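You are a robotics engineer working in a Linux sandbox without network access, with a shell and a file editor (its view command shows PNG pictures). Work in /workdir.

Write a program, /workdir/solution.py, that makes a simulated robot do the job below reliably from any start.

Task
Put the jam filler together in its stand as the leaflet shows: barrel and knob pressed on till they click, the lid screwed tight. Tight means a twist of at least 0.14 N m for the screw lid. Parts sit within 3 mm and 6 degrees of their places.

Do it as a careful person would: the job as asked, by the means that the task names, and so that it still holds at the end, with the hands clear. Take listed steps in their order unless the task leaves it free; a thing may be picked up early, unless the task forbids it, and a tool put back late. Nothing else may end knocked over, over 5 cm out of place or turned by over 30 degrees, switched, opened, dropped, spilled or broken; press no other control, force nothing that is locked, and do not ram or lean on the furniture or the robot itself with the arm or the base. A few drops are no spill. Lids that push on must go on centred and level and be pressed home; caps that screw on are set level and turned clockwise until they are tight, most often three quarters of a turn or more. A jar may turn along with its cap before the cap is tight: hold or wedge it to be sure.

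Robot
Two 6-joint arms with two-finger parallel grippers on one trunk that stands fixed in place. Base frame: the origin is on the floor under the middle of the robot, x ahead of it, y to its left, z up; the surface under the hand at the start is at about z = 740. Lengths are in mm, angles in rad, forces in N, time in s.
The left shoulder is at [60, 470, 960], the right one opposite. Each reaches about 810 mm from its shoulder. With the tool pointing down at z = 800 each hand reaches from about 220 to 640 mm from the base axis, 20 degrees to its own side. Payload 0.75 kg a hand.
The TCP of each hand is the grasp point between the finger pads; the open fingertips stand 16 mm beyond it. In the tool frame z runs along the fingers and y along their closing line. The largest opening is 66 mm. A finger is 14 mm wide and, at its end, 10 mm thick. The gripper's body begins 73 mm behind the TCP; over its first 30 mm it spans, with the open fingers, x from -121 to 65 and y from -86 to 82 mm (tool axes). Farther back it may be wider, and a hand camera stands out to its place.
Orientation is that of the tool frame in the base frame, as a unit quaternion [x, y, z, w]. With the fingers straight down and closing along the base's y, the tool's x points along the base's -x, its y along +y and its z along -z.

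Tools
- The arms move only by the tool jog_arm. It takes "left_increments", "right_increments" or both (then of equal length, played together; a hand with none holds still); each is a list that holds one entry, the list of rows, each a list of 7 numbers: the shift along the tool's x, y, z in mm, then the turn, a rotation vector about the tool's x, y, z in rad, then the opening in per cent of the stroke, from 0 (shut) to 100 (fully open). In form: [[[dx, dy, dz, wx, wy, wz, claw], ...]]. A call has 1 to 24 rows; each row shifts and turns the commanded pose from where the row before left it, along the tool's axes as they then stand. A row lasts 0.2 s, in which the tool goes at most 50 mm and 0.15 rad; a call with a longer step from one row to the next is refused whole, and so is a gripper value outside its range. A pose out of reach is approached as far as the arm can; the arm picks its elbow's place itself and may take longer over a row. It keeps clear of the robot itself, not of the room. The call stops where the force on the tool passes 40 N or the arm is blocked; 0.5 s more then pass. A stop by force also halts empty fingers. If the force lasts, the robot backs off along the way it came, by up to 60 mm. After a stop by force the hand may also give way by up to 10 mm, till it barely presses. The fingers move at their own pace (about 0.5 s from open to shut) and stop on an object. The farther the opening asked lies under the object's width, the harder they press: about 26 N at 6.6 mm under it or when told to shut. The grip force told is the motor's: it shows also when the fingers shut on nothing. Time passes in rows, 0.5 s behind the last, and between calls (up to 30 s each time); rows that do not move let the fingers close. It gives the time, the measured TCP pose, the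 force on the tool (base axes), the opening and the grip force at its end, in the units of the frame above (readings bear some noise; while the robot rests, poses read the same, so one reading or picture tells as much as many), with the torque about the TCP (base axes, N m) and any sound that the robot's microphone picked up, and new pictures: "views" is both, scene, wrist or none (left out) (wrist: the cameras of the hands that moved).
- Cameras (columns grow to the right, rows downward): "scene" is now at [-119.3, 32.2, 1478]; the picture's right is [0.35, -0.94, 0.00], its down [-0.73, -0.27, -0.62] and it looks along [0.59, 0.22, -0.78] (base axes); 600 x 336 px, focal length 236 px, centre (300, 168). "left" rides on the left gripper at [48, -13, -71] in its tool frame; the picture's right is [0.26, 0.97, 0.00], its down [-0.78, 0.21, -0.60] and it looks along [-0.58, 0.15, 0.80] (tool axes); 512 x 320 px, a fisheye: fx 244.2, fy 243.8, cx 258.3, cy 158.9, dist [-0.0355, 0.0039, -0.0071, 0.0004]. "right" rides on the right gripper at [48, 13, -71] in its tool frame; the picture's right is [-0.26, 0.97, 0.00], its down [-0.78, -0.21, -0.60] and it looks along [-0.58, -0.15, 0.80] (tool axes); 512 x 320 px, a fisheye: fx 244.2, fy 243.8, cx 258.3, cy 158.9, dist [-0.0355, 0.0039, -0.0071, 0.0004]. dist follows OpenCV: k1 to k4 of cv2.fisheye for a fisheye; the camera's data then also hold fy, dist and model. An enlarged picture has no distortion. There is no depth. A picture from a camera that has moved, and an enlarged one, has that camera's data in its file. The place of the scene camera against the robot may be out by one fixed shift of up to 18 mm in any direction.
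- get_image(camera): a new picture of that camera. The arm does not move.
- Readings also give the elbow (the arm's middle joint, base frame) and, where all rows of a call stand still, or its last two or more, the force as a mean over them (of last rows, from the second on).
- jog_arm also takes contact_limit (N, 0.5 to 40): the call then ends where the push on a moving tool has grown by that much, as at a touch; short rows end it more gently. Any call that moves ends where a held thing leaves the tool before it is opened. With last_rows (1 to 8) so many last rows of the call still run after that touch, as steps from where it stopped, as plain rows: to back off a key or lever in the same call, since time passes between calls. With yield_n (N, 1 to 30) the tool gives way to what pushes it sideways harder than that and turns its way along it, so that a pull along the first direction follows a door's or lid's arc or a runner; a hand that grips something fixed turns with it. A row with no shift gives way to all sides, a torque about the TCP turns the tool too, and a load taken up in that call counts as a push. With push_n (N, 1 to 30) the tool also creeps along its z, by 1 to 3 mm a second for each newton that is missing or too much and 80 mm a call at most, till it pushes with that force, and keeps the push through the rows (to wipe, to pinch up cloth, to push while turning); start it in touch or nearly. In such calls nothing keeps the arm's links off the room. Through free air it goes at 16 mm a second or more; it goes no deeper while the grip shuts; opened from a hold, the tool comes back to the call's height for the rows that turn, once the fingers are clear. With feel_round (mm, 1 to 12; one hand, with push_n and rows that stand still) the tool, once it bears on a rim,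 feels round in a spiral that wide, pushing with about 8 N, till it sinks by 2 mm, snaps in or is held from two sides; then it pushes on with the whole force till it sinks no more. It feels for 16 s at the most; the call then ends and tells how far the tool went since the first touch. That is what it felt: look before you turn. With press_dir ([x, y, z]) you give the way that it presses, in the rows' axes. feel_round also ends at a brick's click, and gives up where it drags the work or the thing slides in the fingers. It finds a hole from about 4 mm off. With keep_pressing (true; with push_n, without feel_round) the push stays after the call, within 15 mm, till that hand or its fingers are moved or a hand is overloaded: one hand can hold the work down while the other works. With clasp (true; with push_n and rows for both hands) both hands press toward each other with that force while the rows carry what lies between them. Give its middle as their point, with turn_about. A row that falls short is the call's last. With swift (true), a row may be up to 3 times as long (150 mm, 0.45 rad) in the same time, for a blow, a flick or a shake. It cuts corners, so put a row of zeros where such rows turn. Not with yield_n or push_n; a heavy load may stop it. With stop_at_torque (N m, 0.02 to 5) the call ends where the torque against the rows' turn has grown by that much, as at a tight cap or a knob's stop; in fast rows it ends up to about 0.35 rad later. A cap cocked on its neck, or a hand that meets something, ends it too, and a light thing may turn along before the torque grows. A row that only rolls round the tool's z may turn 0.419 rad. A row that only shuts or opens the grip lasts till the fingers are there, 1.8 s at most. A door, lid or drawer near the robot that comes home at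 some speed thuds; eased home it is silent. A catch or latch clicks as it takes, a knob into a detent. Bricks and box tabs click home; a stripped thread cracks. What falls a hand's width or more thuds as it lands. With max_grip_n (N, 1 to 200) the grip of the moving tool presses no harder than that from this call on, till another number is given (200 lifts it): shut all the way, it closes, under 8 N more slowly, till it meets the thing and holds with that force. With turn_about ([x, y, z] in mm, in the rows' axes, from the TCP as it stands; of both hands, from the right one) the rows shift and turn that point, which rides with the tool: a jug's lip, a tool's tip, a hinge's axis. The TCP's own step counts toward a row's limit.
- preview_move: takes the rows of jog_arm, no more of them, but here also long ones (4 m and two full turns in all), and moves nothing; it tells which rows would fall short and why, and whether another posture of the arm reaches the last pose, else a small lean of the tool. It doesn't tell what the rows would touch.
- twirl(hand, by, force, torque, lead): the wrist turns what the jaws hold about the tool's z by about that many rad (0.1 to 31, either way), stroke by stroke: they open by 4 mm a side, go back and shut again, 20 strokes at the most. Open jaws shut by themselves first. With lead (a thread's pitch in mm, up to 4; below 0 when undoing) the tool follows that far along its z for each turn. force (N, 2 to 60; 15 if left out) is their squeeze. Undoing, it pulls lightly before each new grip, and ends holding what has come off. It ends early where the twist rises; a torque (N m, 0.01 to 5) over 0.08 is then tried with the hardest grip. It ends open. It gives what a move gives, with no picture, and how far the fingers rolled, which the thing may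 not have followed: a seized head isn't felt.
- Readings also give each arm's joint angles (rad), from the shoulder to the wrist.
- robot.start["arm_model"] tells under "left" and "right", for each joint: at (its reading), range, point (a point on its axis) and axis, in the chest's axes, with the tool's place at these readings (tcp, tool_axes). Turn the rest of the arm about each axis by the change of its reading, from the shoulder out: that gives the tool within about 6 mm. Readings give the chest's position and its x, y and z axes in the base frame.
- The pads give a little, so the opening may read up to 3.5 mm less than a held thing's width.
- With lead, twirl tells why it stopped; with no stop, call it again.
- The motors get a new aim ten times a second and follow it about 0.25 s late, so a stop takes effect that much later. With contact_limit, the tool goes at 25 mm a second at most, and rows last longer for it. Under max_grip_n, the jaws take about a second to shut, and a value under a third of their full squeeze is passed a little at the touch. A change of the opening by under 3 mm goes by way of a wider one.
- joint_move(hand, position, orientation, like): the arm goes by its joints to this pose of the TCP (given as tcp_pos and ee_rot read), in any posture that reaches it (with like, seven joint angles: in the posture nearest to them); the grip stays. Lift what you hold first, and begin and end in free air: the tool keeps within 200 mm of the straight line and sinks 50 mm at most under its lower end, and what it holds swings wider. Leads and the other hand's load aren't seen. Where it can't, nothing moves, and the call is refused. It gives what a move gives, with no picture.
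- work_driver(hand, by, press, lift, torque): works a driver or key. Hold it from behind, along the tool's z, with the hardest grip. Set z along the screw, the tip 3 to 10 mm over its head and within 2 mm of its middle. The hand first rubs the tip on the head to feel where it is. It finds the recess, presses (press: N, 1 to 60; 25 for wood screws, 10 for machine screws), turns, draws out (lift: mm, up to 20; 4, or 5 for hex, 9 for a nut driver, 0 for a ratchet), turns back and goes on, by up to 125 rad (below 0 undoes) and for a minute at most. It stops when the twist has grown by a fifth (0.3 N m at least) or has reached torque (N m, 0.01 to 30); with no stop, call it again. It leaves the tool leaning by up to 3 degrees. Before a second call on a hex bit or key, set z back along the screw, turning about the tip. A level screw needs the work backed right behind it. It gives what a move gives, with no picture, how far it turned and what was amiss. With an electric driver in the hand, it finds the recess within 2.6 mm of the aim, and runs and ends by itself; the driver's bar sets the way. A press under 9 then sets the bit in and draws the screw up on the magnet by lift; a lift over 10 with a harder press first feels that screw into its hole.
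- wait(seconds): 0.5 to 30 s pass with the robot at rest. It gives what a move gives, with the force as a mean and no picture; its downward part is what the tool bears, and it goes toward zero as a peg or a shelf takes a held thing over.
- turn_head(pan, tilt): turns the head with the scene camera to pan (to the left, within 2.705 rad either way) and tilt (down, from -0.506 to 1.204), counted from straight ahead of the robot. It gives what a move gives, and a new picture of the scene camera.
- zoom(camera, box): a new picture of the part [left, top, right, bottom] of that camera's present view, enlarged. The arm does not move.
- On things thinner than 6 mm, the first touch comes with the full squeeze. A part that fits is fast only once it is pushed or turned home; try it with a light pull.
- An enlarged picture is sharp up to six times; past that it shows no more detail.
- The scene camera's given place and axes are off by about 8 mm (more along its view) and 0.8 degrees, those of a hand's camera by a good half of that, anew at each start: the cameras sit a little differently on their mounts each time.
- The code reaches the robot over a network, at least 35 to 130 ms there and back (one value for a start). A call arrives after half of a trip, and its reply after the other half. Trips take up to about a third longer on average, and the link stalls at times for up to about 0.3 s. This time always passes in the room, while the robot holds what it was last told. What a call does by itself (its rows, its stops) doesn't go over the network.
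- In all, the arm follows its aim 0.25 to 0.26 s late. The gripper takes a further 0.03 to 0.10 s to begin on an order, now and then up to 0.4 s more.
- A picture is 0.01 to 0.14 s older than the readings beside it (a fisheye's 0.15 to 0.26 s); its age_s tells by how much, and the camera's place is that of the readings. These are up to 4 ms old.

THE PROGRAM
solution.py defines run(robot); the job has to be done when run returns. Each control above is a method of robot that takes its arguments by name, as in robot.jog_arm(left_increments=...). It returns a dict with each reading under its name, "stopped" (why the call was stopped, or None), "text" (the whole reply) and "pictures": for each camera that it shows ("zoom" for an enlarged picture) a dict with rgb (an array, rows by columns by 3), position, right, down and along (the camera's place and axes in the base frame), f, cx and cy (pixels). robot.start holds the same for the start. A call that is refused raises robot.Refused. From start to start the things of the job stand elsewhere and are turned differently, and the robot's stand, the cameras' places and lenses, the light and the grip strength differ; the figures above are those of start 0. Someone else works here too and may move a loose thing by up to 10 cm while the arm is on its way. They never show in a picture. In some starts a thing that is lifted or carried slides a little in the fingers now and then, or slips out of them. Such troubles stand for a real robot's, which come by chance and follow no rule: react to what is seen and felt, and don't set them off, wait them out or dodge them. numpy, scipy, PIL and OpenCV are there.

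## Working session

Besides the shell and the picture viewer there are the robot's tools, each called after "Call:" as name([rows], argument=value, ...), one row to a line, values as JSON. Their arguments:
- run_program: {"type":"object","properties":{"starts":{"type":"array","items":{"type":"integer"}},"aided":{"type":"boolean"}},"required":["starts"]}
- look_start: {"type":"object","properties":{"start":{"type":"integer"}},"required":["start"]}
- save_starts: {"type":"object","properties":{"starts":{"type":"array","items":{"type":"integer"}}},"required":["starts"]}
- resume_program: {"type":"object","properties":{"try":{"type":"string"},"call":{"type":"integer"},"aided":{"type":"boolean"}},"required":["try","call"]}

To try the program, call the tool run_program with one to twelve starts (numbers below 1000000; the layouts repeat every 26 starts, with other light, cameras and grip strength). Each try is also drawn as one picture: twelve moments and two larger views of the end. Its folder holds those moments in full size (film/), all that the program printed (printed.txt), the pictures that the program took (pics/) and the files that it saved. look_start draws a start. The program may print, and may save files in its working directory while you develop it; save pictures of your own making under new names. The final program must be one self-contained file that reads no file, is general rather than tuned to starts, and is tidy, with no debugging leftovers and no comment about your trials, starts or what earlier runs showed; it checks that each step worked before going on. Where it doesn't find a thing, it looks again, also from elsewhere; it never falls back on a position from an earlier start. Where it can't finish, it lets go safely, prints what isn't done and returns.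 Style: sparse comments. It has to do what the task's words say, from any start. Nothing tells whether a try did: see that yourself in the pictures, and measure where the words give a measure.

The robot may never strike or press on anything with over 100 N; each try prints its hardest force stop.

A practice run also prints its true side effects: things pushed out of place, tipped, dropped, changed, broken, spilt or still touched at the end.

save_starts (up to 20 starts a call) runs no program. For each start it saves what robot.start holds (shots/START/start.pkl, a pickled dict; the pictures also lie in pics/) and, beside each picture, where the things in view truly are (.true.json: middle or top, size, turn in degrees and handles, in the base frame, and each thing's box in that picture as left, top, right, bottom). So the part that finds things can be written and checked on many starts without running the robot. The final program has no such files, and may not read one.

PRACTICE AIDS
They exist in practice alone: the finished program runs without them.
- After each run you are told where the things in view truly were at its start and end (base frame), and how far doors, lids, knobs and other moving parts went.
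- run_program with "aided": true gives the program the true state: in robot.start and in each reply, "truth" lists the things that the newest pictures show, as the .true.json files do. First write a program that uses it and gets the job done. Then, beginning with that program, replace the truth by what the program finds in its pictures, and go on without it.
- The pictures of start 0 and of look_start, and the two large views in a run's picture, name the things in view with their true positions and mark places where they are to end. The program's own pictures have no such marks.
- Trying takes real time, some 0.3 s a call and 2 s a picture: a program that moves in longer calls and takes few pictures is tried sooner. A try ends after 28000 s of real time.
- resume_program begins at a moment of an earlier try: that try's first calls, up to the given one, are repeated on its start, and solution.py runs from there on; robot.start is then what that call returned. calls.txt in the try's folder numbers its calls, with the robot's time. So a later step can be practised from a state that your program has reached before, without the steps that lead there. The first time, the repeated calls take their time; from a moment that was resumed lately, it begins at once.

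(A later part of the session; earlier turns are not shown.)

```bash
cd /workdir; head -50 runs/037_start139/log.txt | cut -c1-200; cat src/70_workplace.py
```

```text
 survey board 0.79 [436.6 198.9 736.8]
 survey stand 0.84 [ 473.5 -129.1  734.2]
#   change [630. 352.] 0.93
#   change [586. 328.] 0.87
#   change [586. 378.] 0.32
#   change [466. 380.] 0.24
#   change [630. 302.] 0.22
#   change [556. 288.] 0.19
#   change [420. 598.] 0.15
#   change [424. 532.] 0.15
 survey knob 0.91 (array([376.8,  23.5, 751.7]), 1)
#   change [630. 352.] 0.93
#   change [586. 328.] 0.87
#   change [586. 378.] 0.32
#   change [466. 380.] 0.24
#   change [630. 302.] 0.22
#   change [556. 288.] 0.19
#   change [420. 598.] 0.15
#   change [424. 532.] 0.15
 survey collar 0.82 (array([402.4,  80.6, 755.1]), 0)
#   change [630. 352.] 0.93
#   change [586. 328.] 0.87
#   change [586. 378.] 0.32
#   change [466. 380.] 0.24
#   change [630. 302.] 0.22
#   change [556. 288.] 0.19
#   change [420. 598.] 0.15
#   change [424. 532.] 0.15
 survey piston 0.81 (array([575.8, 137.5, 796.5]), 0)
#   change [630. 352.] 0.93
#   change [586. 328.] 0.87
#   change [586. 378.] 0.32
#   change [466. 380.] 0.24
#   change [630. 302.] 0.22
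#   change [556. 288.] 0.19
#   change [420. 598.] 0.15
#   change [424. 532.] 0.15
 survey lid 0.81 (array([294.6, 120.6, 751.3]), 1)
#   change [630. 352.] 0.93
#   change [586. 328.] 0.87
#   change [586. 378.] 0.32
#   change [466. 380.] 0.24
#   change [630. 302.] 0.22
#   change [556. 288.] 0.19
#   change [420. 598.] 0.15
#   change [424. 532.] 0.15
 survey nozzle 0.71 (array([602.4, 328. , 757.6]), 69)
   on the stand? 0.32 [ 467.8 -120.4  786.5]
#   change [588. 350.] 0.45
#   change [466. 380.] 0.24


# ---------------------------------------------------------------- moving about and looking

class Workplace:
    """Both arms, the head camera and what they know of the counter."""

    def __init__(self, robot):
        self.robot = robot
        self.arms = [Hand(robot, "right"), Hand(robot, "left")]
        self.counter = Counter()
        self.planner = Planner(self.counter, self.arms)
        self.head = pose()
        self.scene, self.in_work, self.first_pictures, self.changes = None, None, {}, []

    def berth(self, arm):
        """Where the hand waits, out of the head's view of the counter; with a load, over the counter."""
        side = np.sign(arm.shoulder[1])
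        if arm.part:
            return pose((450, 170 * side, 1045), tool_axes(-0.65 * side, 0.4))
        return pose((290, 540 * side, 1080), tool_axes(0.3 * side, 0))

    def move(self, arm, goal):
        for q in self.planner.route(arm, goal):
            arm.go(q)
            arm.feel_load()

    def travel(self, arm, goal):
        for other in self.arms:
            if other is not arm:
                self.park(other)
        self.move(arm, goal)

    def is_parked(self, arm):
        return norm((arm.hand - self.berth(arm))[:3, 3]) < 60

    def park(self, arm):
        if self.is_parked(arm):
            return
        if self.counter.stand.pose is None:
            arm.go(arm.joints(self.berth(arm)))
        else:
            self.move(arm, self.berth(arm))

    def turn_head(self, pan):
        self.scene = View(self.robot.turn_head(pan=pan, tilt=0.88)["pictures"]["scene"])

    def head_view(self, points, columns=1, rows=1):
        """The head's picture of these points, pieced together from enlarged tiles."""
        pixels = self.scene.project(apply(inv(self.head), points))
        grid, tile = np.array([columns, rows]), np.array([25, 14])
        tile *= int(np.clip(np.ceil((np.ptp(pixels, axis=0) / (grid * tile)).max()), 4, 24 // columns))
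        corner = np.clip((pixels.min(0) + pixels.max(0) - grid * tile) / 2, 0, self.scene.size - grid * tile).astype(int)
        tiles = [[self.robot.zoom(camera="scene", box=np.r_[corner + tile * (i, j), corner + tile * (i + 1, j + 1)].tolist())
                  ["pictures"]["zoom"] for i in range(columns)] for j in range(rows)]
        rgb = np.vstack([np.hstack([t["rgb"] for t in row]) for row in tiles])
        return View(dict(tiles[0][0], rgb=rgb), self.head @ camera_pose(tiles[0][0]))

    def map_counter(self):
        """Finds the counter's edge, the leaflet, the board and the stand. Gives the picture in which it did."""
        counter = self.counter
        known = [part.pose for part in counter.parts]
        for pan in (0.05, 0.3, -0.2):
            self.turn_head(pan)
            view = self.head_view([(x, y, z) for x, z in ((230, TABLE), (720, 850)) for y in (-380, 570)], 3, 2)
            first = self.first_pictures.setdefault(pan, view.picture)
            overview = Overview(view, counter, before=View(first, self.head @ camera_pose(first)))
            if counter.edge is None:
                counter.edge = overview.front_edge()
            counter.leaflet.pose = overview.find_leaflet()
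            for part in counter.parts:
                part.pose = None
            found = []
            for thing in (counter.board, counter.stand):
                T, quality = overview.find(thing)
                log("survey", thing.name, f"{quality:.2f}", None if T is None else T[:3, 3])  # DBG
                if quality > 0.33:
                    found.append(thing)
                    thing.pose = counter.grounded(thing, T, view.eye)
                    thing.glimpse = apply(inv(self.head), [view.eye, apply(T, thing.shape.centre)])
            if len(found) == 2:
                counter.set_stand(counter.stand.pose)
                return overview
        for part, T in zip(counter.parts, known):
            part.pose = T
        raise Trouble("the stand or the board is not to be seen")

    def locate(self, part, overview, hints):
        """The part's pose on the counter as that picture has it, if it shows; and how well it matches."""
        T, quality = overview.find(part, hints)
        T = self.counter.grounded(part, part.righted(overview.view, T), overview.view.eye) if quality > 0.5 else None
        log("survey", part.name, f"{quality:.2f}", None if T is None else (apply(T, part.shape.centre), round(np.degrees(angle(T[:3, 2], Z)))))  # DBG
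        return T, quality

    def survey(self):
        """Finds all loose things anew with the head camera."""
        counter = self.counter
        for arm in sorted(self.arms, key=lambda arm: arm.part is not None):
            self.park(arm)
        overview = self.map_counter()
        for part in (counter.knob, counter.collar, counter.piston, counter.lid, counter.nozzle, counter.barrel):
            if part not in counter.built and all(arm.part is not part for arm in self.arms):
                part.pose, quality = self.locate(part, overview, overview.changed_places())
                if part is self.in_work:
                    T, match = overview.find_perched(part)
                    log("  on the stand?", f"{match:.2f}", None if T is None else T[:3, 3])  # DBG
                    if match > max(quality - 0.15, 0.54):
                        part.pose = T
        self.changes = [spot for spot, _ in overview.changed_places()]
        shot(overview.view, counter.bodies(), "survey")  # DBG

    def seek(self, part):
        """Looks with the hands' cameras: where the head saw something new, behind the stand, then all over."""
        def openness(arm, hand):
            points, eye = cloud(spot + 20 * Z, 35), apply(hand, arm.lens[:3, 3])
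            hidden = [shape.hides(apply(inv(T), points), apply(inv(T), eye)) for shape, T in self.counter.bodies()]
            return -np.any(hidden, 0).sum() - norm(arm.shoulder - spot) / 100

        near = self.changes[:4] + [self.counter.stand.pose[:3, 3] + (70, -40, 20)]
        grid = [np.array([x, y, TABLE]) for x, y in itertools.product((350, 560), (-330, -90, 150, 390))]
        part.doubted, best = [], (None, 0.0)
        for spot, distance in [(spot, 270) for spot in near] + [(spot, 380) for spot in grid]:
            if stations := [(arm, T) for arm in self.arms for T in self.vantages(arm, spot, distance)]:
                arm, T = max(stations, key=lambda station: openness(*station))
                arm.grip(WIDEST)
                self.travel(arm, T)
                view = arm.look([cloud(spot, 1.3 * distance - 230)])
                log("SEEK", part.name, arm.side, spot)  # DBG
                best = better(best, self.locate(part, Overview(view, self.counter, arm.screens()), [(spot, 60)]))
                shot(view, self.counter.bodies() + [(part.shape, best[0])] * (best[0] is not None), "seek", arm.screens())  # DBG
                if best[1] > 0.62:
                    break
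        part.pose = best[0]
        if part.pose is None:
            raise Trouble(f"the {part.name} is not to be seen")

    def vantages(self, arm, centre, distance):
        """Hand poses, turned in different ways, whose camera sees this point from that distance."""
        heading = np.arctan2(*(centre - arm.shoulder)[1::-1])
        camera = arm.lens[:3, 3] + distance * np.array([-0.34, 0, 0.94])
        for turn, pitch, roll in deg([(0, 12, 0), (30, 28, -45), (-30, 28, 45), (0, 38, 0), (0, 20, 70), (0, 20, -70), (0, 25, 0)]):
            R = tool_axes(heading + turn, pitch) @ rot(Z * roll)
            T = pose(centre - R @ camera, R)
            if margin(arm.joints(T)) > 0.05 and self.planner.room(arm, T, WIDEST) > 45:
                yield T

    def calibrate(self, arm, thing, distance):
        """Finds the arm's joint offsets by looking at a thing that lies level."""
        for _ in range(3):
            arm.sightings = []
            for T in list(self.vantages(arm, apply(thing.pose, thing.shape.centre), distance))[:5]:
                self.travel(arm, T)
                if arm.gauged < 0.88:
                    arm.gauge()
                known = len(arm.sightings) > 0
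                view = arm.look([cloud(apply(thing.pose, thing.shape.centre), 0.8 * thing.shape.reach + (10 if known else 35))])
                seen, quality = view.search(thing.shape, thing.pose, 30 if known else 60, deg(3 if known else 6),
                                            arm.screens() + self.counter.bodies([thing, self.counter.board, self.counter.leaflet]) * known)
                log("calibrate", arm.side, f"{quality:.2f}", (seen - thing.pose)[:3, 3], np.degrees(rotvec(seen @ inv(thing.pose))))  # DBG
                shot(view, [(thing.shape, seen)], f"calibrate {quality:.2f}", arm.screens(), (thing.pose, arm.q, arm.offsets, arm.mount))  # DBG
                if quality > 0.5:
                    arm.sightings.append((thing, arm.q, inv(arm.hand @ arm.mount) @ seen))
                    self.adjust()
                    if len(arm.sightings) == 3:
                        return
                elif not known:
                    break
            self.survey()
        raise Trouble(f"the {arm.side} hand's camera cannot make out the {thing.name}")

    def adjust(self):
        """Fits the joint offsets and the head camera's pose to all sightings of stand and board."""
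        counter = self.counter
        marks = [counter.stand, counter.board]
        eye = counter.stand.glimpse[0]

        def unpack(x):
            poses = {t: pose((*p[:2], TABLE), rot(Z * p[2])) for t, p in zip(marks, x[18:].reshape(2, 3))}
            return x[:12].reshape(2, 6), shifted(turned(pose(), rot(x[15:18]), eye), x[12:15]), poses

        def misfit(x):
            offsets, head, poses = unpack(x)
            out = [(offsets / deg([1, 1, 1, 3, 3, 3])).ravel(), x[12:15] / 12, x[15:18] / deg(0.6), (x - start)[20::3] / deg(1.5)]
            for thing in marks:
                origin, point = apply(head, thing.glimpse)
                out.append(np.cross(apply(poses[thing], thing.shape.centre) - point, unit(point - origin)) / 3)
            for arm, offset in zip(self.arms, offsets):
                for thing, q, within in arm.sightings:
                    error = inv(poses[thing]) @ arm.tool(q + offset) @ arm.mount @ within
                    out += [(apply(error, thing.shape.centre) - thing.shape.centre) / 2, rotvec(error) / deg(0.4)]
            return np.concatenate(out)

        start = np.r_[np.zeros(18), np.ravel([(*t.pose[:2, 3], np.arctan2(t.pose[1, 0], t.pose[0, 0])) for t in marks])]
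        result = least_squares(misfit, start, x_scale="jac", loss="soft_l1", f_scale=2)
        offsets, head, poses = unpack(result.x)
        for arm, offset in zip(self.arms, offsets):
            arm.offsets = offset
        change, self.head = head @ inv(self.head), head
        for thing in counter.placed():
            thing.pose = poses[thing] if thing in marks else counter.grounded(thing, change @ thing.pose, apply(head, eye))
        log("adjust", np.degrees(offsets).ravel(), result.x[12:15], np.degrees(result.x[15:18]), f"cost {result.cost:.1f}")  # DBG
```

```bash
cd /workdir; cat src/80_job.py
```

```text
# ---------------------------------------------------------------- taking and putting down

class Replan(Trouble):
    """A part was found again, but not as expected."""


class Handler(Workplace):
    def sight(self, arm, part, radius):
        """The part's pose as the hand's camera has it."""
        view = arm.look([cloud(apply(part.pose, part.shape.centre), 0.9 * part.shape.reach + 0.7 * radius)])
        others = arm.screens() + self.counter.bodies([part])
        T, quality = view.find(part.shape, part.pose, radius, others, slack=(radius, 0.15))
        if quality < 0.66 and not self.counter.is_mounted(part):
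            log(f"sight first {quality:.2f}")  # DBG
            places = [(apply(part.pose, part.heart), radius + 15)]
            other, match = Overview(view, self.counter, arm.screens()).find_at(part, places, 0.7)
            if match > quality + 0.04:
                T, quality = view.find(part.shape, other, 3, others, slack=(radius, 0.15))
        log(f"sight {part.name} {quality:.2f}", apply(T, part.shape.centre) - apply(part.pose, part.shape.centre), f"tilt {np.degrees(angle(T[:3, 2], Z)):.1f} hover {self.counter.hover(part, T):.1f}")  # DBG
        shot(view, [(part.shape, T)], f"sight {quality:.2f}", others, (part.pose, arm.hand, arm.opening))  # DBG
        if quality < 0.45:
            raise Trouble(f"the {part.name} is not where it was")
        T = part.righted(view, T, others)
        if angle(T[:3, 2], Z) < deg(4):
            T = turned(T, swing(T[:3, 2], Z), apply(T, part.shape.centre))
        return T

    def pick(self, arm, part, grasp, hand):
        within, (height, width) = inv(hand) @ part.pose, part.grips[grasp[0]]
        self.planner.failed.append(hand[:3, :3])
        arm.grip(max(np.linspace(spread(width), width + 10, 3), key=lambda opening: min(6, self.planner.room(arm, hand, opening, part))))
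        self.travel(arm, backed(hand, STANDOFF))
        for radius, short in ((25, 8), (8, 0)):
            before, part.pose = part.pose, self.sight(arm, part, radius)
            if angle(before[:3, 2], part.pose[:3, 2]) > deg(12):
                arm.line(backed(arm.hand, STANDOFF * (short == 0)))
                raise Replan(f"the {part.name} lies otherwise than it seemed")
            hand = aimed(hand, within, part.pose)
            arm.line(backed(hand, short))
            arm.settle(backed(hand, short), PINCH, 1.5 if short else 0.9)
        on_stand = part.pose[2, 3] > TABLE + 15 and norm((part.pose - self.counter.stand.pose)[:2, 3]) < 40
        arm.grip(0)
        arm.part, arm.grasp, arm.mishaps, part.pose = part, grasp, 0, None
        arm.held = inv(pose(Z * height) @ GRASPS[grasp[1], 0])
        log(f"gripped {arm.opening} force {arm.reply[arm.side + '_gripper_force']}")  # DBG
        arm.line(shifted(arm.hand, Z * (self.counter.top - part.seat + 15 if on_stand else 35)))
        arm.feel_load()
        self.planner.failed.pop()

    def see_load(self, arm, view, radius):
        """Finds how the part sits in the fingers."""
        hand, shape, screens = arm.hand, arm.part.shape, arm.screens(with_part=False)
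        T, quality = view.find(shape, hand @ arm.held, radius, screens, slack=(radius / 2, 0.15))
        if quality < 0.6:
            guesses = ([hand @ turned(arm.held, rot(Y * a), PINCH) for a in deg([0, -10, 10, -20, 20, -32, 32])]
                       + [shifted(hand @ arm.held, -Z * slide) for slide in (7, 14, 21)])
            T, quality = better((T, quality), *(view.find(shape, at, 20, screens, slack=(8, 0.15)) for at in guesses))
        log(f"load {quality:.2f}", (inv(hand) @ T - arm.held)[:3, 3], np.degrees(rotvec(inv(hand) @ T @ inv(arm.held))))  # DBG
        shot(view, [(shape, T)], f"load {quality:.2f}", screens, (hand @ arm.held, hand, arm.opening))  # DBG
        if quality < 0.4:
            raise Trouble(f"the {arm.part.name} cannot be made out in the fingers")
        arm.held = inv(hand) @ T

    def load_points(self, arm, radius):
        rims = apply(arm.hand @ arm.held, arm.part.rims)
        return rims + radius * unit(rims - rims.mean(0))

    def release(self, arm):
        arm.press(arm.hand, 0)
        width, arm.part.pose, arm.part = arm.width, arm.hand @ arm.held, None
        arm.grip(width + 4)
        self.robot.wait(seconds=1)
        arm.grip(spread(width))
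        arm.line(backed(arm.hand, STANDOFF))

    def put_down(self, arm, rest, hand):
        """Sets the load on the counter; by touch alone if it cannot be made out in the fingers."""
        part, doubt = arm.part, 8
        self.travel(arm, shifted(hand, Z * 35))
        try:
            self.see_load(arm, arm.look([self.load_points(arm, 8)]), 12)
        except Trouble:
            doubt = 30
        hand = aimed(hand, arm.held, rest)
        arm.line(shifted(hand, Z * (doubt + 3)))
        if arm.lower(hand, 10) > doubt:
            self.planner.failed.append(hand[:3, :3])
            raise Trouble(f"the {part.name} does not come down on the counter")
        self.release(arm)
        part.pose = self.counter.rocked(part, part.pose, part.lying if part.tilt > deg(45) else 0)


# ---------------------------------------------------------------- the job

class Job(Handler):
    def see_assembly(self, arm, view, T, radius, more=()):
        """The pose of the stand's axis, as given by the parts in it if there are enough of them."""
        counter = self.counter
        shape, others = counter.assembly(), arm.screens() + list(more)
        seen, quality = view.find(shape, T, radius, others, slack=(radius, (0.02, 0.02, 0.04)))
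        log(f"assembly {quality:.2f}", apply(seen, shape.centre) - apply(T, shape.centre), f"tilt {np.degrees(angle(seen[:3, 2], Z)):.1f}")  # DBG
        if len(counter.built) > 1:
            shape, others, T = counter.assembly(False), others + [(STAND, seen)], seen
            seen, match = view.find(shape, seen, 4, others, slack=(2, 0.02))
            log(f"  parts {match:.2f}", apply(seen, shape.centre) - apply(T, shape.centre), f"tilt {np.degrees(angle(seen[:3, 2], Z)):.1f}")  # DBG
            quality = max(quality, match)
        shot(view, [(shape, seen)], f"assembly {quality:.2f}", others, (T, arm.hand, arm.opening))  # DBG
        if quality < 0.42:
            raise Trouble("the stand is not where it was")
        return seen

    def outlook(self, arm, over):
        """A hand pose near this one from which the camera sees the assembly well past the load."""
        shape, T = self.counter.assembly(), self.counter.stand.pose
        ahead = unit(over[:3, 2] * (1, 1, 0))
        scores = []
        for back, side, up in itertools.product((0, 35, 70), (0, -40, 40), (0, 30)):
            hand = shifted(over, -back * ahead + side * np.cross(Z, ahead) + up * Z)
            if margin(arm.joints(hand)) > 0.03 and self.planner.gaps(arm, hand[None])[0] > 10:
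                eye = apply(hand @ arm.mount, arm.lens[:3, 3])
                points = apply(T, shape.edges(apply(inv(T), eye), 6)[0])
                points = points[(abs(arm.pixels(points, hand) - (256, 160)) < (245, 150)).all(1)]
                for other, at in arm.screens(hand) + [(shape, T)]:
                    points = points[~other.hides(apply(inv(at), points), apply(inv(at), eye))]
                scores.append((len(points) * np.exp(-norm((back, side, up)) / 150), hand))
        return max(scores, key=lambda s: s[0], default=(0, over))[1]

    def line_up(self, arm, hand, T):
        """Brings the load just over where it goes in. Gives the hand's pose for the seat, and the stand's."""
        part, top = arm.part, self.counter.top
        mouth = Z * (top - part.seat - part.entry)
        for _ in range(4):
            hand = aimed(hand, arm.held, T @ pose(Z * part.seat))
            arm.settle(shifted(hand, T[:3, 2] * (part.entry + 6)), apply(arm.held, mouth))
            view = arm.look([self.load_points(arm, 2), cloud(apply(T, Z * (top - 25)), 45)])
            self.see_load(arm, view, 5)
            T = self.see_assembly(arm, view, T, 5)
            miss = apply(inv(T) @ arm.hand @ arm.held, mouth)
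            log("miss", miss - Z * (top + 6))  # DBG
            if norm(miss[:2]) < 1.2:
                break
        return aimed(hand, arm.held, T @ pose(Z * part.seat)), T

    def fit_in(self, arm, hand):
        """Sets the load on the assembly, pressing it home if it clicks."""
        counter, part = self.counter, arm.part
        clear = Z * (counter.top - part.seat + 15)
        self.travel(arm, self.outlook(arm, shifted(hand, clear + 7 * Z)))
        self.see_load(arm, arm.look([self.load_points(arm, 8)]), 12)
        view = arm.look([cloud(apply(counter.stand.pose, Z * (counter.top - 35)), 85)])
        T = self.see_assembly(arm, view, counter.stand.pose, 25)
        counter.set_stand(T)
        hand = aimed(hand, arm.held, T @ pose(Z * part.seat))
        arm.line(shifted(hand, clear))
        try:
            for offset in ((0, 0, 0), (0, 0, 0), (1.5, 0, 0), (-1.5, 0, 0), (0, 1.5, 0), (0, -1.5, 0)):
                hand, T = self.line_up(arm, hand, T)
                hand = shifted(hand, offset)
                arm.heard = ""
                if arm.lower(hand, 6, -T[:3, 2]) < part.proud:
                    break
                arm.line(shifted(arm.hand, Z * 6))
            else:
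                raise Trouble(f"the {part.name} does not go in")
        except Trouble:
            arm.line(shifted(hand, clear))
            raise
        checkpoint(self, part.name + "_lowered", hand=hand, arm=arm.side)  # DBG
        if part.clicks:
            self.press_home(arm, part, hand)
        self.release(arm)
        counter.set_stand(T)

    def press_home(self, arm, part, hand):
        """Presses harder and harder till the part clicks, or the fingers slide past it."""
        for force in (5, 9, 12, 15, 18, 21, 24):
            if "snap" in arm.heard or "click" in arm.heard or arm.hand[2, 3] < hand[2, 3] - 4:
                break
            arm.press(hand, force)
        part.clicked = "snap" in arm.heard or "click" in arm.heard

    def inspect(self, arm, part):
        """Looks at the part on the assembly. Gives how high it stands over its seat."""
        counter = self.counter
        view = arm.look([cloud(apply(counter.stand.pose, Z * (counter.top - 20)), 60), cloud(apply(part.pose, part.shape.centre), part.shape.reach + 8)])
        T = self.see_assembly(arm, view, counter.stand.pose, 12, [(part.shape, part.pose)])
        counter.set_stand(T)
        others = arm.screens() + [(counter.assembly(), T)]
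        seat = T @ pose(Z * part.seat)
        seen, quality = better(*(view.find(part.shape, shifted(seat, Z * rise), 6, others, slack=(3, 0.08)) for rise in (0, 6)))
        off = apply(inv(seat) @ seen, part.shape.centre) - part.shape.centre
        log(f"inspect {part.name} {quality:.2f}", off, f"tilt {np.degrees(angle(seen[:3, 2], T[:3, 2])):.1f}"); shot(view, [(part.shape, seen)], f"inspect {quality:.2f}", others, (seat, arm.hand, arm.opening))  # DBG
        part.pose = seen if part.clicked else part.righted(view, seen, others)
        if quality < 0.4 or not counter.is_mounted(part):
            raise Trouble(f"the {part.name} does not sit on the stand")
        return off[2]

    def push(self, arm, part, hand):
        """Presses the part home with the fingertips on its top."""
        hand = shifted(hand, part.pose[:3, 3] + Z * part.shape.height - apply(hand, (3, 0, 16)))
        arm.line(shifted(hand, Z * 12))
        arm.grip(part.pusher)
        arm.settle(shifted(hand, Z * 8), PINCH)
        arm.heard = ""
        arm.lower(hand, 14)
        self.press_home(arm, part, shifted(hand, -Z * 20))
        arm.line(shifted(hand, Z * 12))
        arm.grip(spread(part.grips[0][1]))
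        arm.line(backed(arm.hand, 30))

    def screw(self, lid):
        """Turns the lid by its boss, the fingertips bearing on it so that the nozzle holds fast in the ring."""
        arm, point, hands = self.planner.stroke(lid.pose[:3, 3] + Z * 17)
        arm.grip(40)
        at, twists, hard = len(hands) // 2, [], 0
        self.travel(arm, shifted(hands[at], Z * 8))
        for turned_by in range(0, 400, len(hands)):
            for last in (at, 0):
                arm.follow(arm.joints(moved(hands[last:at + 1][::-1], Z * 8)))
                arm.learn()
                if last == 0 or turned_by == 0:
                    lid.pose = self.sight(arm, lid, 12 if last else 6)
                    hands = moved(hands, lid.pose[:3, 3] + Z * 17 - apply(hands[0], point))
                    arm.settle(shifted(hands[last], Z * 6), point)
            arm.lower(hands[0], 8)
            arm.press(hands[0], 4)
            arm.grip(0)
            if not 16 < arm.opening < 26:
                raise Trouble("the fingers missed the lid's boss")
            at = 0
            arm.press(hands[0], 10)
            while at < len(hands) - 1 and not lid.clicked:
                idle = np.median(twists[:12]) if len(twists) > 3 else 0.03
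                snug = turned_by + at > 150 or (twists and twists[-1] > idle + 0.09)
                hard = hard + 1 if snug else 0
                at = min(at + (1 if snug else 6), len(hands) - 1)
                arm.press(hands[at], 20 if snug else 10)
                twists.append(arm.torque[2])
                twist = np.mean(twists[-3:]) - idle
                lid.clicked = hard >= 3 and twist > (0.24 if hard < 10 else 0.17)
            arm.press(hands[at], 0)
            arm.grip(40)
            arm.line(shifted(arm.hand, Z * 8))
            if lid.clicked:
                log(f"tight after {turned_by + at} twist {twist:.2f} idle {idle:.2f}")  # DBG
                arm.follow(arm.joints(moved(hands[np.linspace(at, len(hands) // 2, 12).astype(int)], Z * 8)))
                return
        raise Trouble("the lid does not get tight")

    def finish(self, part):
        """Checks the part on the assembly, and presses or screws it home if need be."""
        counter = self.counter
        for _ in range(3):
            arm, hand = self.planner.approach(part)
            if angle(arm.hand[:3, 2], hand[:3, 2]) > deg(15) or norm((arm.hand - backed(hand, STANDOFF))[:3, 3]) > 25:
                arm.grip(spread(part.grips[0][1]))
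                self.travel(arm, backed(hand, STANDOFF))
            rise = self.inspect(arm, part)
            if part is counter.lid and not part.clicked:
                self.screw(part)
            elif rise < (2.8 if part.clicked or not part.clicks else 1.2):
                counter.built.append(part)
                counter.set_stand(counter.stand.pose)
                return
            else:
                self.push(arm, part, hand)
        raise Trouble(f"the {part.name} does not go home")

    def advance(self, part):
        """One move with the part: onto the assembly, or to a place where it can be grasped otherwise."""
        if part.pose is None and not any(arm.part for arm in self.arms):
            self.seek(part)
        if self.counter.is_mounted(part):
            return self.finish(part)
        arm, grasp, start, end, rest = self.planner.plan(part, any(arm.part and arm.mishaps > 1 for arm in self.arms))
        if not arm.part:
            self.pick(arm, part, grasp, start)
        if rest is None:
            self.fit_in(arm, end)
        else:
            self.put_down(arm, rest, end)
        checkpoint(self, part.name)  # DBG

    def get_clear(self, arm):
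        """Backs an empty hand off what it may be touching. A hand with a load keeps it."""
        arm.read(self.robot.wait(seconds=1))
        arm.mishaps += 1
        if arm.has_lost:
            arm.part = None
        if not arm.part and not self.is_parked(arm):
            arm.grip(max(arm.opening + 16, 30))
            arm.go(np.clip(arm.joints(backed(arm.hand, 45)), LOWEST, HIGHEST))

    def install(self, part):
        self.in_work, self.planner.failed, troubled, setbacks = part, [], False, 0
        for _ in range(30):
            try:
                if troubled:
                    for arm in self.arms:
                        self.get_clear(arm)
                    self.survey()
                troubled = False
                self.advance(part)
            except Replan as trouble:
                log("REPLAN", trouble)  # DBG
                self.planner.failed.pop()
            except (Trouble, self.robot.Refused) as trouble:
                log("TROUBLE", trouble); checkpoint(self, "trouble")  # DBG
                troubled, setbacks = True, setbacks + 1
                if part.pose is not None:
                    part.doubted.append(apply(part.pose, part.shape.centre))
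                if setbacks > 7:
                    raise
            if part in self.counter.built:
                return
        raise Trouble(f"the {part.name} takes too many moves")

    def prepare(self):
        self.survey()
        right, left = self.arms
        self.calibrate(right, self.counter.stand, 260)
        self.calibrate(left, self.counter.board, 330)
        checkpoint(self, "calibrated")  # DBG

    def confirm(self):
        """A last look, with the hands away, at the whole filler in its stand."""
        shape, T = self.counter.assembly(), self.counter.stand.pose
        view = self.head_view(cloud(apply(T, Z * 115), 150))
        seen, quality = view.find(shape, T, 25, slack=(20, 0.02))
        log(f"confirm {quality:.2f}", (seen - T)[:3, 3]); shot(view, [(shape, seen)], f"confirm {quality:.2f}")  # DBG
        if quality < 0.35:
            raise Trouble("the finished filler cannot be made out in the stand")

    def work(self):
        self.prepare()
        for part in self.counter.parts:
            self.install(part)
        for arm in self.arms:
            self.park(arm)
        self.confirm()

    def withdraw(self):
        """Puts down what is held and takes the hands away, as far as that can be done."""
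        for arm in sorted(self.arms, key=lambda arm: arm.part is None):
            for _ in range(3):
                with suppress(Trouble, self.robot.Refused):
                    self.get_clear(arm)
                    if arm.part:
                        *_, hand, rest = self.planner.plan(arm.part, aside=True)
                        self.put_down(arm, rest, hand)
                    self.park(arm)
                    break


def run(robot):
    robot = Counting(robot)  # DBG
    job = Job(robot)
    try:
        job.work()
        print("The jam filler is put together.")
        log("DONE")  # DBG
    except Exception as trouble:
        log(traceback.format_exc())  # DBG
        left = [part.name for part in job.counter.parts if part not in job.counter.built]
        print(f"Stopped, as {trouble}. Not fitted: {', '.join(left) or 'nothing'}.")
        job.withdraw()
```

```bash
cd /workdir; cat src/35_things.py; cat src/25_models.py
```

```text
# ---------------------------------------------------------------- things

def leaning(tilts, count):
    """Turns by each tilt, towards that many sides."""
    return [rot(bearing(a) * tilt) for tilt in tilts for a in np.arange(count) * 2 * np.pi / count]


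class Thing:
    """Something on the counter: its shape, colour, the height of its coloured middle, and its pose if known."""

    def __init__(self, name, shape, colour=None, heart=0.0):
        self.name, self.shape, self.colour, self.heart = name, shape, colour, Z * heart
        self.pose, self.glimpse, self.doubted = None, None, []
        self.core = self.heart[None]

    def attitudes(self):
        yield [rot(Z * a) for a in deg(np.arange(0, 360, 12))]


class Part(Thing):
    """A round part.

    lying: its tilt on its side, then any from which it safely tips into that. seat: its height in the stand;
    it first meets the rest by entry higher, and sits by less than proud higher before it is home.
    grips: (height, width), the first for fitting it, with the hand leaning within leans.
    pusher: the opening with which the fingertips bear on its top. skew: how far askew it can be taken when it lies.
    """

    def __init__(self, name, shape, colour, heart, lying, seat, entry, proud, grips, leans, pusher, skew=0, clicks=False):
        super().__init__(name, shape, colour, heart)
        self.lying, *self.tipping = deg(lying)
        self.seat, self.entry, self.proud = seat, entry, proud
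        self.grips, self.leans, self.pusher, self.skew, self.clicks = grips, deg(leans), pusher, deg(skew), clicks
        self.rims, self.clicked = shape.rims(), False
        self.core = np.c_[self.rims[::5, :2] / 2, self.rims[::5, 2].clip(5, shape.height - 5)]

    def attitudes(self):
        """Sets of likely turns, the likeliest first."""
        yield [np.eye(3)]
        if self.shape.height < 30:
            yield leaning(deg([15, 30, 45]), 8) + leaning([self.lying], 16) + [rot(X * np.pi)]
        else:
            tilts = self.lying + deg(np.array([-13, 0, 11] if self.colour else [0]))
            yield leaning(tilts, 60 if self.colour else 30) + [rot(X * np.pi)]

    def righted(self, view, T, others=()):
        """Of two poses with the same outline, the right one: the barrel has a band; a collar has no top."""
        flipped = T @ pose(Z * self.shape.height, rot(X * np.pi))
        if self.shape is BARREL:
            log("  band", band(view, T, others), band(view, flipped, others), level=2)  # DBG
            return flipped if band(view, flipped, others) > band(view, T, others) + 0.02 else T
        return flipped if self.shape is COLLAR and T[2, 2] < 0 else T

    @property
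    def tilt(self):
        return angle(self.pose[:3, 2], Z)


def band(view, T, others):
    """How much creamier a barrel so posed shows above its band's edge than below it."""
    eye = apply(inv(T), view.eye)
    side = np.array([23 * bearing(a) for a in np.arctan2(eye[1], eye[0]) + deg(np.arange(-60, 61, 5))])
    points = apply(T, side + np.outer((71, 73.5, 76, 65, 63, 61), Z)[:, None])
    pixels = view.project(points)
    shown = ((pixels > 0) & (pixels < view.size - 1)).all((0, 2))
    for shape, at in others:
        shown &= ~shape.hides(apply(inv(at), points[0]), apply(inv(at), view.eye))
    if shown.sum() < 5:
        return 0.04
    warmth = view.sample(view.log, pixels)[:, shown] @ (1.03, 0.03, -0.97)
    return np.median(warmth[:3].mean(0) - warmth[3:].mean(0))


COLOURS = {
    "wood": lambda r, g, b: (r > 1.22 * b) & (r < 2.2 * b) & (g > 0.7 * r) & (g < r),
    "dark": lambda r, g, b: (np.maximum(r, b) < 0.62) & (b < 1.45 * g) & (r < 1.25 * b),
    "red": lambda r, g, b: (r > 2 * g) & (r > 2 * b) & (r > 0.4),
    "yellow": lambda r, g, b: (g > 2.4 * b) & (g > 0.6 * r) & (r > 0.5),
    "blue": lambda r, g, b: (b > 1.8 * r) & (b > 1.3 * g) & (g > 1.25 * r),
    "white": lambda r, g, b: np.minimum(np.minimum(r, g), b) > 1.17,
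}


class Counter:
    """What is known of the counter, and how to find things on it in a picture."""

    def __init__(self):
        self.leaflet = Thing("leaflet", LEAFLET)
        self.board = Thing("board", BOARD, "wood", 9)
        self.stand = Thing("stand", STAND, "dark", 12)
        self.nozzle = Part("nozzle", NOZZLE, None, 55, [70, 98], 23, 22, 9, [(69, 52), (17, 7)], (15, 45), 26)
        self.barrel = Part("barrel", BARREL, None, 40, [90], 95, 10, 8.5, [(62, 46), (40, 46), (18, 46)], (5, 25), 31, 20, True)
        self.piston = Part("piston", PISTON, "blue", 8, [99], 105, 70, 6, [(86, 9.8), (55, 9.8), (32, 9.8)], (5, 25), 0, 36)
        self.lid = Part("lid", LID, "white", 14, [90], 163, 41, 10.5, [(11, 54), (15, 54)], (5, 35), 30)
        self.collar = Part("collar", COLLAR, "yellow", 7, [90], 185, 33, 8, [(9.5, 28), (12.5, 28)], (5, 35), 17)
        self.knob = Part("knob", KNOB, "red", 18, [63, 82], 207, 11, 8.5, [(18, 38), (7, 24)], (15, 35), 8, clicks=True)
        self.parts = [self.nozzle, self.barrel, self.piston, self.lid, self.collar, self.knob]
        self.built = []
        self.edge = None

    def placed(self, without=()):
        return [t for t in [self.leaflet, self.board, self.stand] + self.parts
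                if t.pose is not None and t not in without]

    def bodies(self, without=()):
        return [(t.shape, t.pose) for t in self.placed(without)]

    def clearance(self, balls, without=()):
        """The least gap from balls (x, y, z, radius along the last axis) to any thing but the board's plank."""
        points = balls[..., :3]
        bodies = self.bodies([self.board, *without]) + [(CUP, self.board.pose @ CUP_PLACE), (PLATFORM, pose())]
        return (np.min([shape.gap(apply(inv(T), points)) for shape, T in bodies], 0) - balls[..., 3]).min(-1)

    def seat(self, part):
        """Where the part belongs."""
        return pose(apply(self.stand.pose, Z * part.seat))

    @property
    def top(self):
        return max([85] + [part.seat + part.shape.height for part in self.built])

    def assembly(self, with_stand=True):
        """What is built so far as one shape, in the stand's frame."""
        return Group([(STAND, pose())] * with_stand + [(p.shape, pose(Z * p.seat)) for p in self.built], Z * (self.top - 35))

    def is_mounted(self, part):
        """Whether the part sits on the assembly, though perhaps not yet home."""
        if part.pose is None:
            return False
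        off = apply(inv(self.seat(part)) @ part.pose, part.shape.centre) - part.shape.centre
        return norm(off[:2]) < 7 and -6 < off[2] < 13 and part.tilt < deg(12)

    def set_stand(self, T):
        """Takes the stand, and what is in it, to be there and level."""
        self.stand.pose = upright(T @ pose(Z * (self.top - 35)), TABLE)
        for part in self.built:
            part.pose = self.seat(part)

    def inland(self, points):
        """How far these points are from the counter's front edge."""
        return points[..., 0] - np.polyval(self.edge, points[..., 1])

    def ground(self, points, margin=0.0):
        """The height of the counter, the board or the stand's foot under these points."""
        height = np.full(points.shape[:-1], TABLE)
        for thing, middle, half, rise in ((self.board, (0, 0), (95, 130), 9), (self.stand, (0, 12.3), (60, 67.5), 12.4)):
            if thing.pose is not None:
                local = abs(apply(inv(thing.pose), points)[..., :2] - middle)
                height[(local < np.add(half, margin)).all(-1)] = TABLE + rise
        return height

    def hover(self, thing, T):
        """How high the thing would be over what bears it."""
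        if not isinstance(thing, Part):
            return T[2, 3] - TABLE
        points = apply(T, thing.rims)
        heights = points[:, 2] - self.ground(points) + 1000 * (self.inland(points) < 0)
        return heights.min() % 1000 if heights.min() > 500 else heights.min()

    def rocked(self, part, T, tilt):
        """The pose brought to that tilt, and down on what bears it."""
        T = turned(T, rot(unit(np.cross(Z, T[:3, 2])) * (tilt - angle(T[:3, 2], Z))), apply(T, part.heart))
        return shifted(T, -Z * self.hover(part, T))

    def grounded(self, thing, T, eye):
        """The pose moved along the line of sight till it rests."""
        ray = unit(apply(T, thing.shape.centre) - eye)
        for _ in range(2):
            T = shifted(T, ray * self.hover(thing, T) / -ray[2])
        return T

    def is_free(self, thing, T, eye):
        """Whether the thing could be there, given the others, and be seen past the leaflet."""
        centre = apply(T, thing.heart)
        core = np.maximum(np.vstack([centre, apply(T, thing.core)]), (-np.inf, -np.inf, TABLE + 13))
        if self.leaflet.pose is not None:
            near, far = apply(inv(self.leaflet.pose), eye), apply(inv(self.leaflet.pose), core)
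            crossing = near[1] + (far[:, 1] - near[1]) * near[0] / (near[0] - far[:, 0])
            if ((far[:, 0] > 0) & (abs(crossing) < 212)).mean() > 0.75:
                return False
        return self.inland(centre) > -25 and all(t.shape.gap(apply(inv(t.pose), core)).min() > 0 for t in self.placed([thing]))


class Overview:
    """A picture of the counter, with its colours measured against the counter's own."""

    CELL = 2.0
    CORNER = np.array([190.0, -430.0])
    GRID = np.stack(np.meshgrid(np.arange(190, 840, CELL), np.arange(-430, 620, CELL), indexing="ij"), -1)

    def __init__(self, view, counter, screens=(), before=None):
        self.view, self.counter, self.screens, self.before = view, counter, list(screens), before
        middle = np.s_[80:220, 40:460]
        colours = self.plan(view.rgb, TABLE)[middle]
        bare = (colours.sum(2) > 0) & (counter.ground(np.insert(self.GRID[middle], 2, TABLE, -1), 10) == TABLE)
        self.colours = view.rgb / (np.median(colours[bare], 0) if bare.any() else view.rgb.mean((0, 1)))

    def plan(self, image, height, view=None):
        """The image as seen from above, if all it shows lay at that height."""
        return self.view.sample(image, (view or self.view).project(np.insert(self.GRID, 2, height, -1)))

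    def front_edge(self):
        grey = cv2.blur(self.plan(self.colours, TABLE).max(2), (9, 1))
        drop = np.minimum(grey[2:] - grey[:-2], 0.25)
        beyond = cv2.blur(np.minimum(grey, 1), (1, 15), anchor=(0, 14))[:-2]
        columns = np.arange(80, 480, 4)
        score = (drop * (beyond < 0.75))[:, columns]
        y = self.GRID[0, columns, 1]
        lines = [(slope, x) for slope in np.arange(-0.15, 0.15, 0.005) for x in range(225, 400, 2)]
        rows = np.array([(slope * y + x - self.CORNER[0]) / self.CELL - 0.5 for slope, x in lines]).astype(int)
        return lines[score[rows.clip(0), np.arange(len(y))].mean(1).argmax()]

    def unexplained(self, without):
        """The share of the picture in which no known thing but these shows."""
        mask = np.ones(self.view.size[::-1], np.float32)
        for shape, T in self.counter.bodies(without):
            pixels = self.view.outline(shape, T, 5.0, margin=1000)[1]
            if len(pixels) > 2:
                cv2.fillConvexPoly(mask, cv2.convexHull(np.int32(pixels)), 0)
        return mask

    def busy_places(self, thing):
        """A grid of places, each with a search radius, near which edges crowd that belong to nothing known."""
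        xx, _, yy = cv2.split(self.view.slopes(1.0)[0])
        edges = self.plan((xx + yy > FAINT ** 2) * self.unexplained([self.counter.board]), TABLE + 25)
        crowded = cv2.blur(edges * (self.counter.inland(self.GRID) > 0), (19, 19)) > 0.12
        busy = cv2.dilate(np.uint8(crowded), np.ones((55, 55), np.uint8))[10:290:45, 35::45].ravel()
        grid = np.insert(self.GRID[10:290:45, 35::45].reshape(-1, 2), 2, TABLE + 4 + min(thing.heart[2], 25), -1)
        return [(p, 62) for p in grid[busy > 0] if self.counter.inland(p) > -45]

    def coloured_places(self, thing):
        """Places, each with a search radius, where the thing's colour shows."""
        height = TABLE + 4 + min(thing.heart[2], 25)
        mask = COLOURS[thing.colour](*cv2.split(self.plan(self.colours, height)))
        mask = np.uint8(mask & (self.counter.inland(self.GRID) > (0 if thing.colour == "dark" else -20)))
        large = not isinstance(thing, Part)
        mask = cv2.morphologyEx(mask, cv2.MORPH_OPEN, np.ones((13, 13) if large else (2, 2)))
        if thing.colour == "wood":
            mask = cv2.morphologyEx(mask, cv2.MORPH_CLOSE, np.ones((41, 41)))
        _, _, stats, centres = cv2.connectedComponentsWithStats(mask)
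        places = [np.append(self.CORNER + centres[i, ::-1] * self.CELL, height)
                  for i in np.argsort(-stats[:, 4]) if i and stats[i, 4] > (600 if large else 12)]
        places = [p for p in places if self.counter.is_free(thing, pose(p - thing.heart), self.view.eye)]
        return [(p, 45 if large else 18) for p in places[:4]]

    def changed_places(self):
        """Places, each with a search radius, where edges show that were not in the picture before."""
        def strength(view, reach):
            xx, _, yy = cv2.split(view.slopes(1.0)[0])
            return self.plan(cv2.dilate(np.sqrt(xx + yy), np.ones((reach, reach))), height, view)

        counter, height = self.counter, TABLE + 20
        now, then = strength(self.view, 3), strength(self.before, 7)
        fresh = (now > 1.5 * then + 0.006) & (then > 0) & (counter.inland(self.GRID) > -25)
        share, places = cv2.blur(fresh * self.plan(self.unexplained([counter.board, counter.stand]), height), (21, 21)), []
        while share.max() > 0.04 and len(places) < 8:
            log("  change", self.GRID.reshape(-1, 2)[share.argmax()], f"{share.max():.2f}", level=2)  # DBG
            spot = self.GRID.reshape(-1, 2)[share.argmax()]
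            share[np.linalg.norm(self.GRID - spot, axis=2) < 50] = 0
            places.append((np.append(spot, height), 45))
        return places

    def find_leaflet(self):
        T = self.counter.leaflet.pose
        if T is not None:
            return self.view.find(LEAFLET, upright(T, TABLE), 18, slack=((15, 15, 2), (0.005, 0.02, 0.05)))[0]
        guesses = [pose((x, y, TABLE), rot(Z * a)) for x in (620, 680) for y in (-40, 40, 120)
                   for a in deg(np.arange(-12, 13, 3))]
        return self.best(self.counter.leaflet, [(T, 55) for T in guesses], 4, anywhere=True)[0]

    def best(self, thing, guesses, keep, anywhere=False):
        """Sweeps round each guess, fits the most promising and gives the best pose with its quality."""
        view, counter, shape = self.view, self.counter, thing.shape
        large = not isinstance(thing, Part)
        peaks = []
        for T, radius in guesses:
            centre = apply(T, shape.centre)
            scale, pixel = view.scale(centre), view.project(centre)
            if (abs(pixel - view.size / 2) > view.size / 2 + radius * scale).any():
                continue
            score, shifts = view.sweep(shape, T, radius * scale, max(2, round(scale * (2.5 if large else 1.2))))
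            for value, shift in summits(score, shifts, 2):
                ray = view.ray(pixel + shift)
                peaks.append((value, shifted(T, view.eye + ray * (centre[2] - view.eye[2]) / ray[2] - centre)))
        others = self.screens + ([] if large else counter.bodies([thing]))
        found = []
        for _, T in sorted(peaks, key=lambda peak: -peak[0]):
            if anywhere or counter.is_free(thing, T, view.eye):
                slack = (15, (0.02, 0.02, 0.1)) if large else (10, 0.02 if T[2, 2] > 0.99 else 0.15)
                for spread in (6, 3, 1.5) if large else (1.5,):
                    T, quality = view.fit(shape, T, others, spread, slack)
                shown = len(view.outline(shape, T, 3.0, others)[0]) / max(1, len(view.outline(shape, T, 3.0, margin=1000)[0]))
                rest = T if anywhere else counter.grounded(thing, T, view.eye)
                doubts = sum(norm(apply(rest, shape.centre) - place) < 15 for place in thing.doubted)
                doubts += not (anywhere or counter.is_free(thing, rest, view.eye))
                found.append((T, quality * min(1, shown / 0.6) - 0.2 * doubts))
                if len(found) == keep:
                    break
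        return better(*found)

    def find_at(self, thing, places, enough):
        best = (None, 0.0)
        for rank, attitudes in enumerate(thing.attitudes()):
            guesses = [(self.counter.grounded(thing, pose(p - R @ thing.heart, R), self.view.eye), radius)
                       for p, radius in places for R in attitudes]
            T, quality = self.best(thing, guesses, 6 + 6 * rank)
            if quality > best[1] + 0.03 * rank:
                best = (T, quality)
            if best[1] > enough:
                break
        return best

    def find(self, thing, hints=()):
        """The thing's pose on the counter and how well it matches. Colour, hints and edges tell where to look."""
        best = self.best(thing, [(thing.pose, 15)], 2) if thing.pose is not None else (None, 0.0)
        if thing.colour and best[1] < 0.65:
            best = better(best, self.find_at(thing, self.coloured_places(thing), 0.85))
        if thing.colour in ("red", "yellow", "blue"):
            return best
        if best[1] < 0.65:
            best = better(best, self.find_at(thing, hints, 0.7))
        if best[1] < (0.55 if thing.colour else 0.65):
            other = self.find_at(thing, self.busy_places(thing), 0.7 if thing.colour else 0.62)
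            best = other if other[1] > max(best[1] + 0.05, 0.5 * bool(thing.colour)) else best
        return best

    def find_perched(self, part):
        """The part's pose somewhere on top of the assembly, and how well it matches."""
        seat, others = self.counter.seat(part), self.screens + self.counter.bodies([part])
        T, quality = self.view.find(part.shape, shifted(seat, 3 * Z), 6, others, slack=(2, 0.03))
        if quality > 0.55:
            return shifted(seat, 2 * Z), quality
        rises = np.linspace(part.entry / 2, max(part.entry, self.counter.top - part.seat), 3)
        guesses = [(shifted(turned(seat, R, apply(seat, part.heart)), Z * rise), 16)
                   for rise in rises for R in [np.eye(3)] + leaning(deg([12, 26]), 8)]
        T, quality = self.best(part, guesses, 6, anywhere=True)
        return T, quality - 0.1


NOZZLE = Lathe([(0, 0, 0), (2.5, 0, 0), (3.5, 1, 0), (3.5, 29.6, 0), (21, 49.8, 1), (21, 62, 0), (26, 62, 1),
                (26, 72, 1), (19.7, 72, 0), (19.7, 80, 1), (17.6, 82, 0), (17.1, 82, 1), (17.1, 56, 0), (0, 56, 0)])
BARREL = Lathe([(20, 1.5, 0), (21.5, 0, 0), (23, 0, 1), (23, 80, 1), (21, 80, 0), (20, 79, 1)],
               bands=[(23, 67.9)], lines=[(23.1, 22.3 + 12 * i) for i in range(4)])
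PISTON = Lathe([(0, 0, 0), (17.5, 0, 1), (19.4, 2, 0), (19.4, 13.7, 1), (4.9, 13.7, 0), (4.9, 101.5, 0),
                (4, 102.4, 0), (3.4, 102.4, 0), (3.4, 111, 0), (2.3, 113, 0), (0, 113, 0)])
LID = Lathe([(23.5, 0, 1), (27, 0, 1), (27, 17, 1), (11, 17, 0), (11, 22, 1), (5.6, 22, 1), (5.6, 14, 1),
             (23.5, 14, 0)])
COLLAR = Lathe([(5.6, 1.2, 1), (6.9, 0, 1), (14, 0, 1), (14, 12, 1), (6.9, 12, 1), (5.6, 10.8, 1)])
KNOB = Lathe([(3.7, 0, 1), (12, 0, 1), (12, 14.2, 0), (18.5, 14.2, 0), (19, 14.7, 0), (19, 20.1, 0), (18.1, 22.2, 0),
              (15.9, 23, 0), (0, 23, 0), (0, 12, 0), (3.7, 12, 0)])
RING = Lathe([(22, 0, 1), (29, 0, 1), (29, 14, 1), (22.8, 14, 1), (22, 13, 0)])
POST = Lathe([(0, 0, 0), (7, 0, 0), (7, 72, 0), (6, 73, 1), (0, 73, 0)])
STAND = Group([(RING, pose((0, 0, 71))), (POST, pose((0, 60.2, 12))),
               (Slab((120, 135, 10.4), 3), pose((0, 12.3, 7.2))), (Slab((11.8, 30, 10.6), 1.5), pose((0, 42, 77.7)))],
              (0, 10, 42))

CUP = Lathe([(0, 0, 0), (25, 0, 1), (25, 66, 1), (22, 66, 1), (22, 3, 0), (0, 3, 0)])
CUP_PLACE = pose((45, 85, 9))
BOARD = Group([(Slab((190, 260, 9), 1, 8), pose((0, 0, 4.5))), (Slab((189.4, 259.4, 0.2), 0.1, 9), pose(8.7 * Z)),
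               (CUP, CUP_PLACE)], (0, 0, 9))
LEAFLET = Group([(Sheet((3, 420, 297), 1), pose(R=rot(Y * deg(30))) @ pose((1.5, 0, 150)))], (0, 0, 0))
PLATFORM = Group([(Slab((400, 1400, 400), 26), pose((-4, 0, 656)))]
                 + [(Slab((270, 270, 500), 134), pose((60, y, 830))) for y in (-470, 470)], (0, 0, 830))


def fingertips(opening):
    return Group([(Taper((-1.85, 8.45, s * opening / 2, s * (opening / 2 + 1.35), 16),
                         (-10.7, 14, s * (opening / 2 + 2.25), s * (opening / 2 + 13.4), -12)), pose())
                  for s in (1, -1)], (0, 0, 5))


def fingers(opening):
    """Both fingers down to their roots, a little oversize: what they may hide from the hand's camera."""
    ends = [((-2.7, 9.5, -0.5, 2, 16.5), (-24, 24, 3, 32, -52)), ((-22, 33, 1, 32, -46), (-22, 35, 1, 32, -68))]
    return Group([(Taper(*[(x0, x1, s * (opening / 2 + y0), s * (opening / 2 + y1), z) for x0, x1, y0, y1, z in e]),
                   pose()) for e in ends for s in (1, -1)], (0, 0, -25))


def hand_balls(opening):
    """The gripper as balls (x, y, z, radius) in the tool's frame; the fingers come first."""
    finger = [(3, 4, 10, 6), (2, 6, 0, 8), (1, 8, -12, 11), (0, 12, -28, 16), (0, 17, -48, 22)]
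    return np.array([(x, s * (opening / 2 + y), z, r) for x, y, z, r in finger for s in (1, -1)]
                    + [(0, y, -90, 28) for y in (-66, -33, 0, 33, 66)] + [(46, y, -88, 28) for y in (-14, 14)]
                    + [(x, 0, -104, 34) for x in (-38, -68, -98)] + [(0, 0, z, 42) for z in (-130, -165, -200)])
```

```bash
cd /workdir; export OMP_NUM_THREADS=1; (python3 dev/t5.py 0 1 2 3 4 5 6 7 8 9 10 11 > /tmp/t5a.txt 2>&1 &); python3 dev/t5.py 12 13 14 16 17 18 19 20 21 22 23 25 > /tmp/t5b.txt 2>&1; sleep 15; cat /tmp/t5a.txt /tmp/t5b.txt
```

```text
0 e319 lf0.00  16s
1 e259 lf0.00  14s
2 e251 lf0.00  13s
3 e251 lf0.00  10s
4 e341 lf0.00  12s
5 e251 lf0.00 pi0.56  13s
6 e251 lf0.00 st0.82[e15 t1/0]!!  34s
7 e243 lf0.00 ba0.60  17s
8 e247 lf0.00  15s
9 e241 lf0.00  17s
10 e243 lf0.00  14s
12 e237 lf0.00  14s
13 e239 lf0.00  11s
14 e285 lf0.00  14s
16 e313 lf0.00  14s
17 e295 lf0.00  14s
18 e243 lf0.00 kn0.92[e5 t15/61]!!  12s
19 e255 lf0.00  10s
20 e247 lf0.00  13s
21 e267 lf0.00  12s
22 e305 lf0.00  18s
23 e275 lf0.00  16s
25 e325 lf0.00  14s
```

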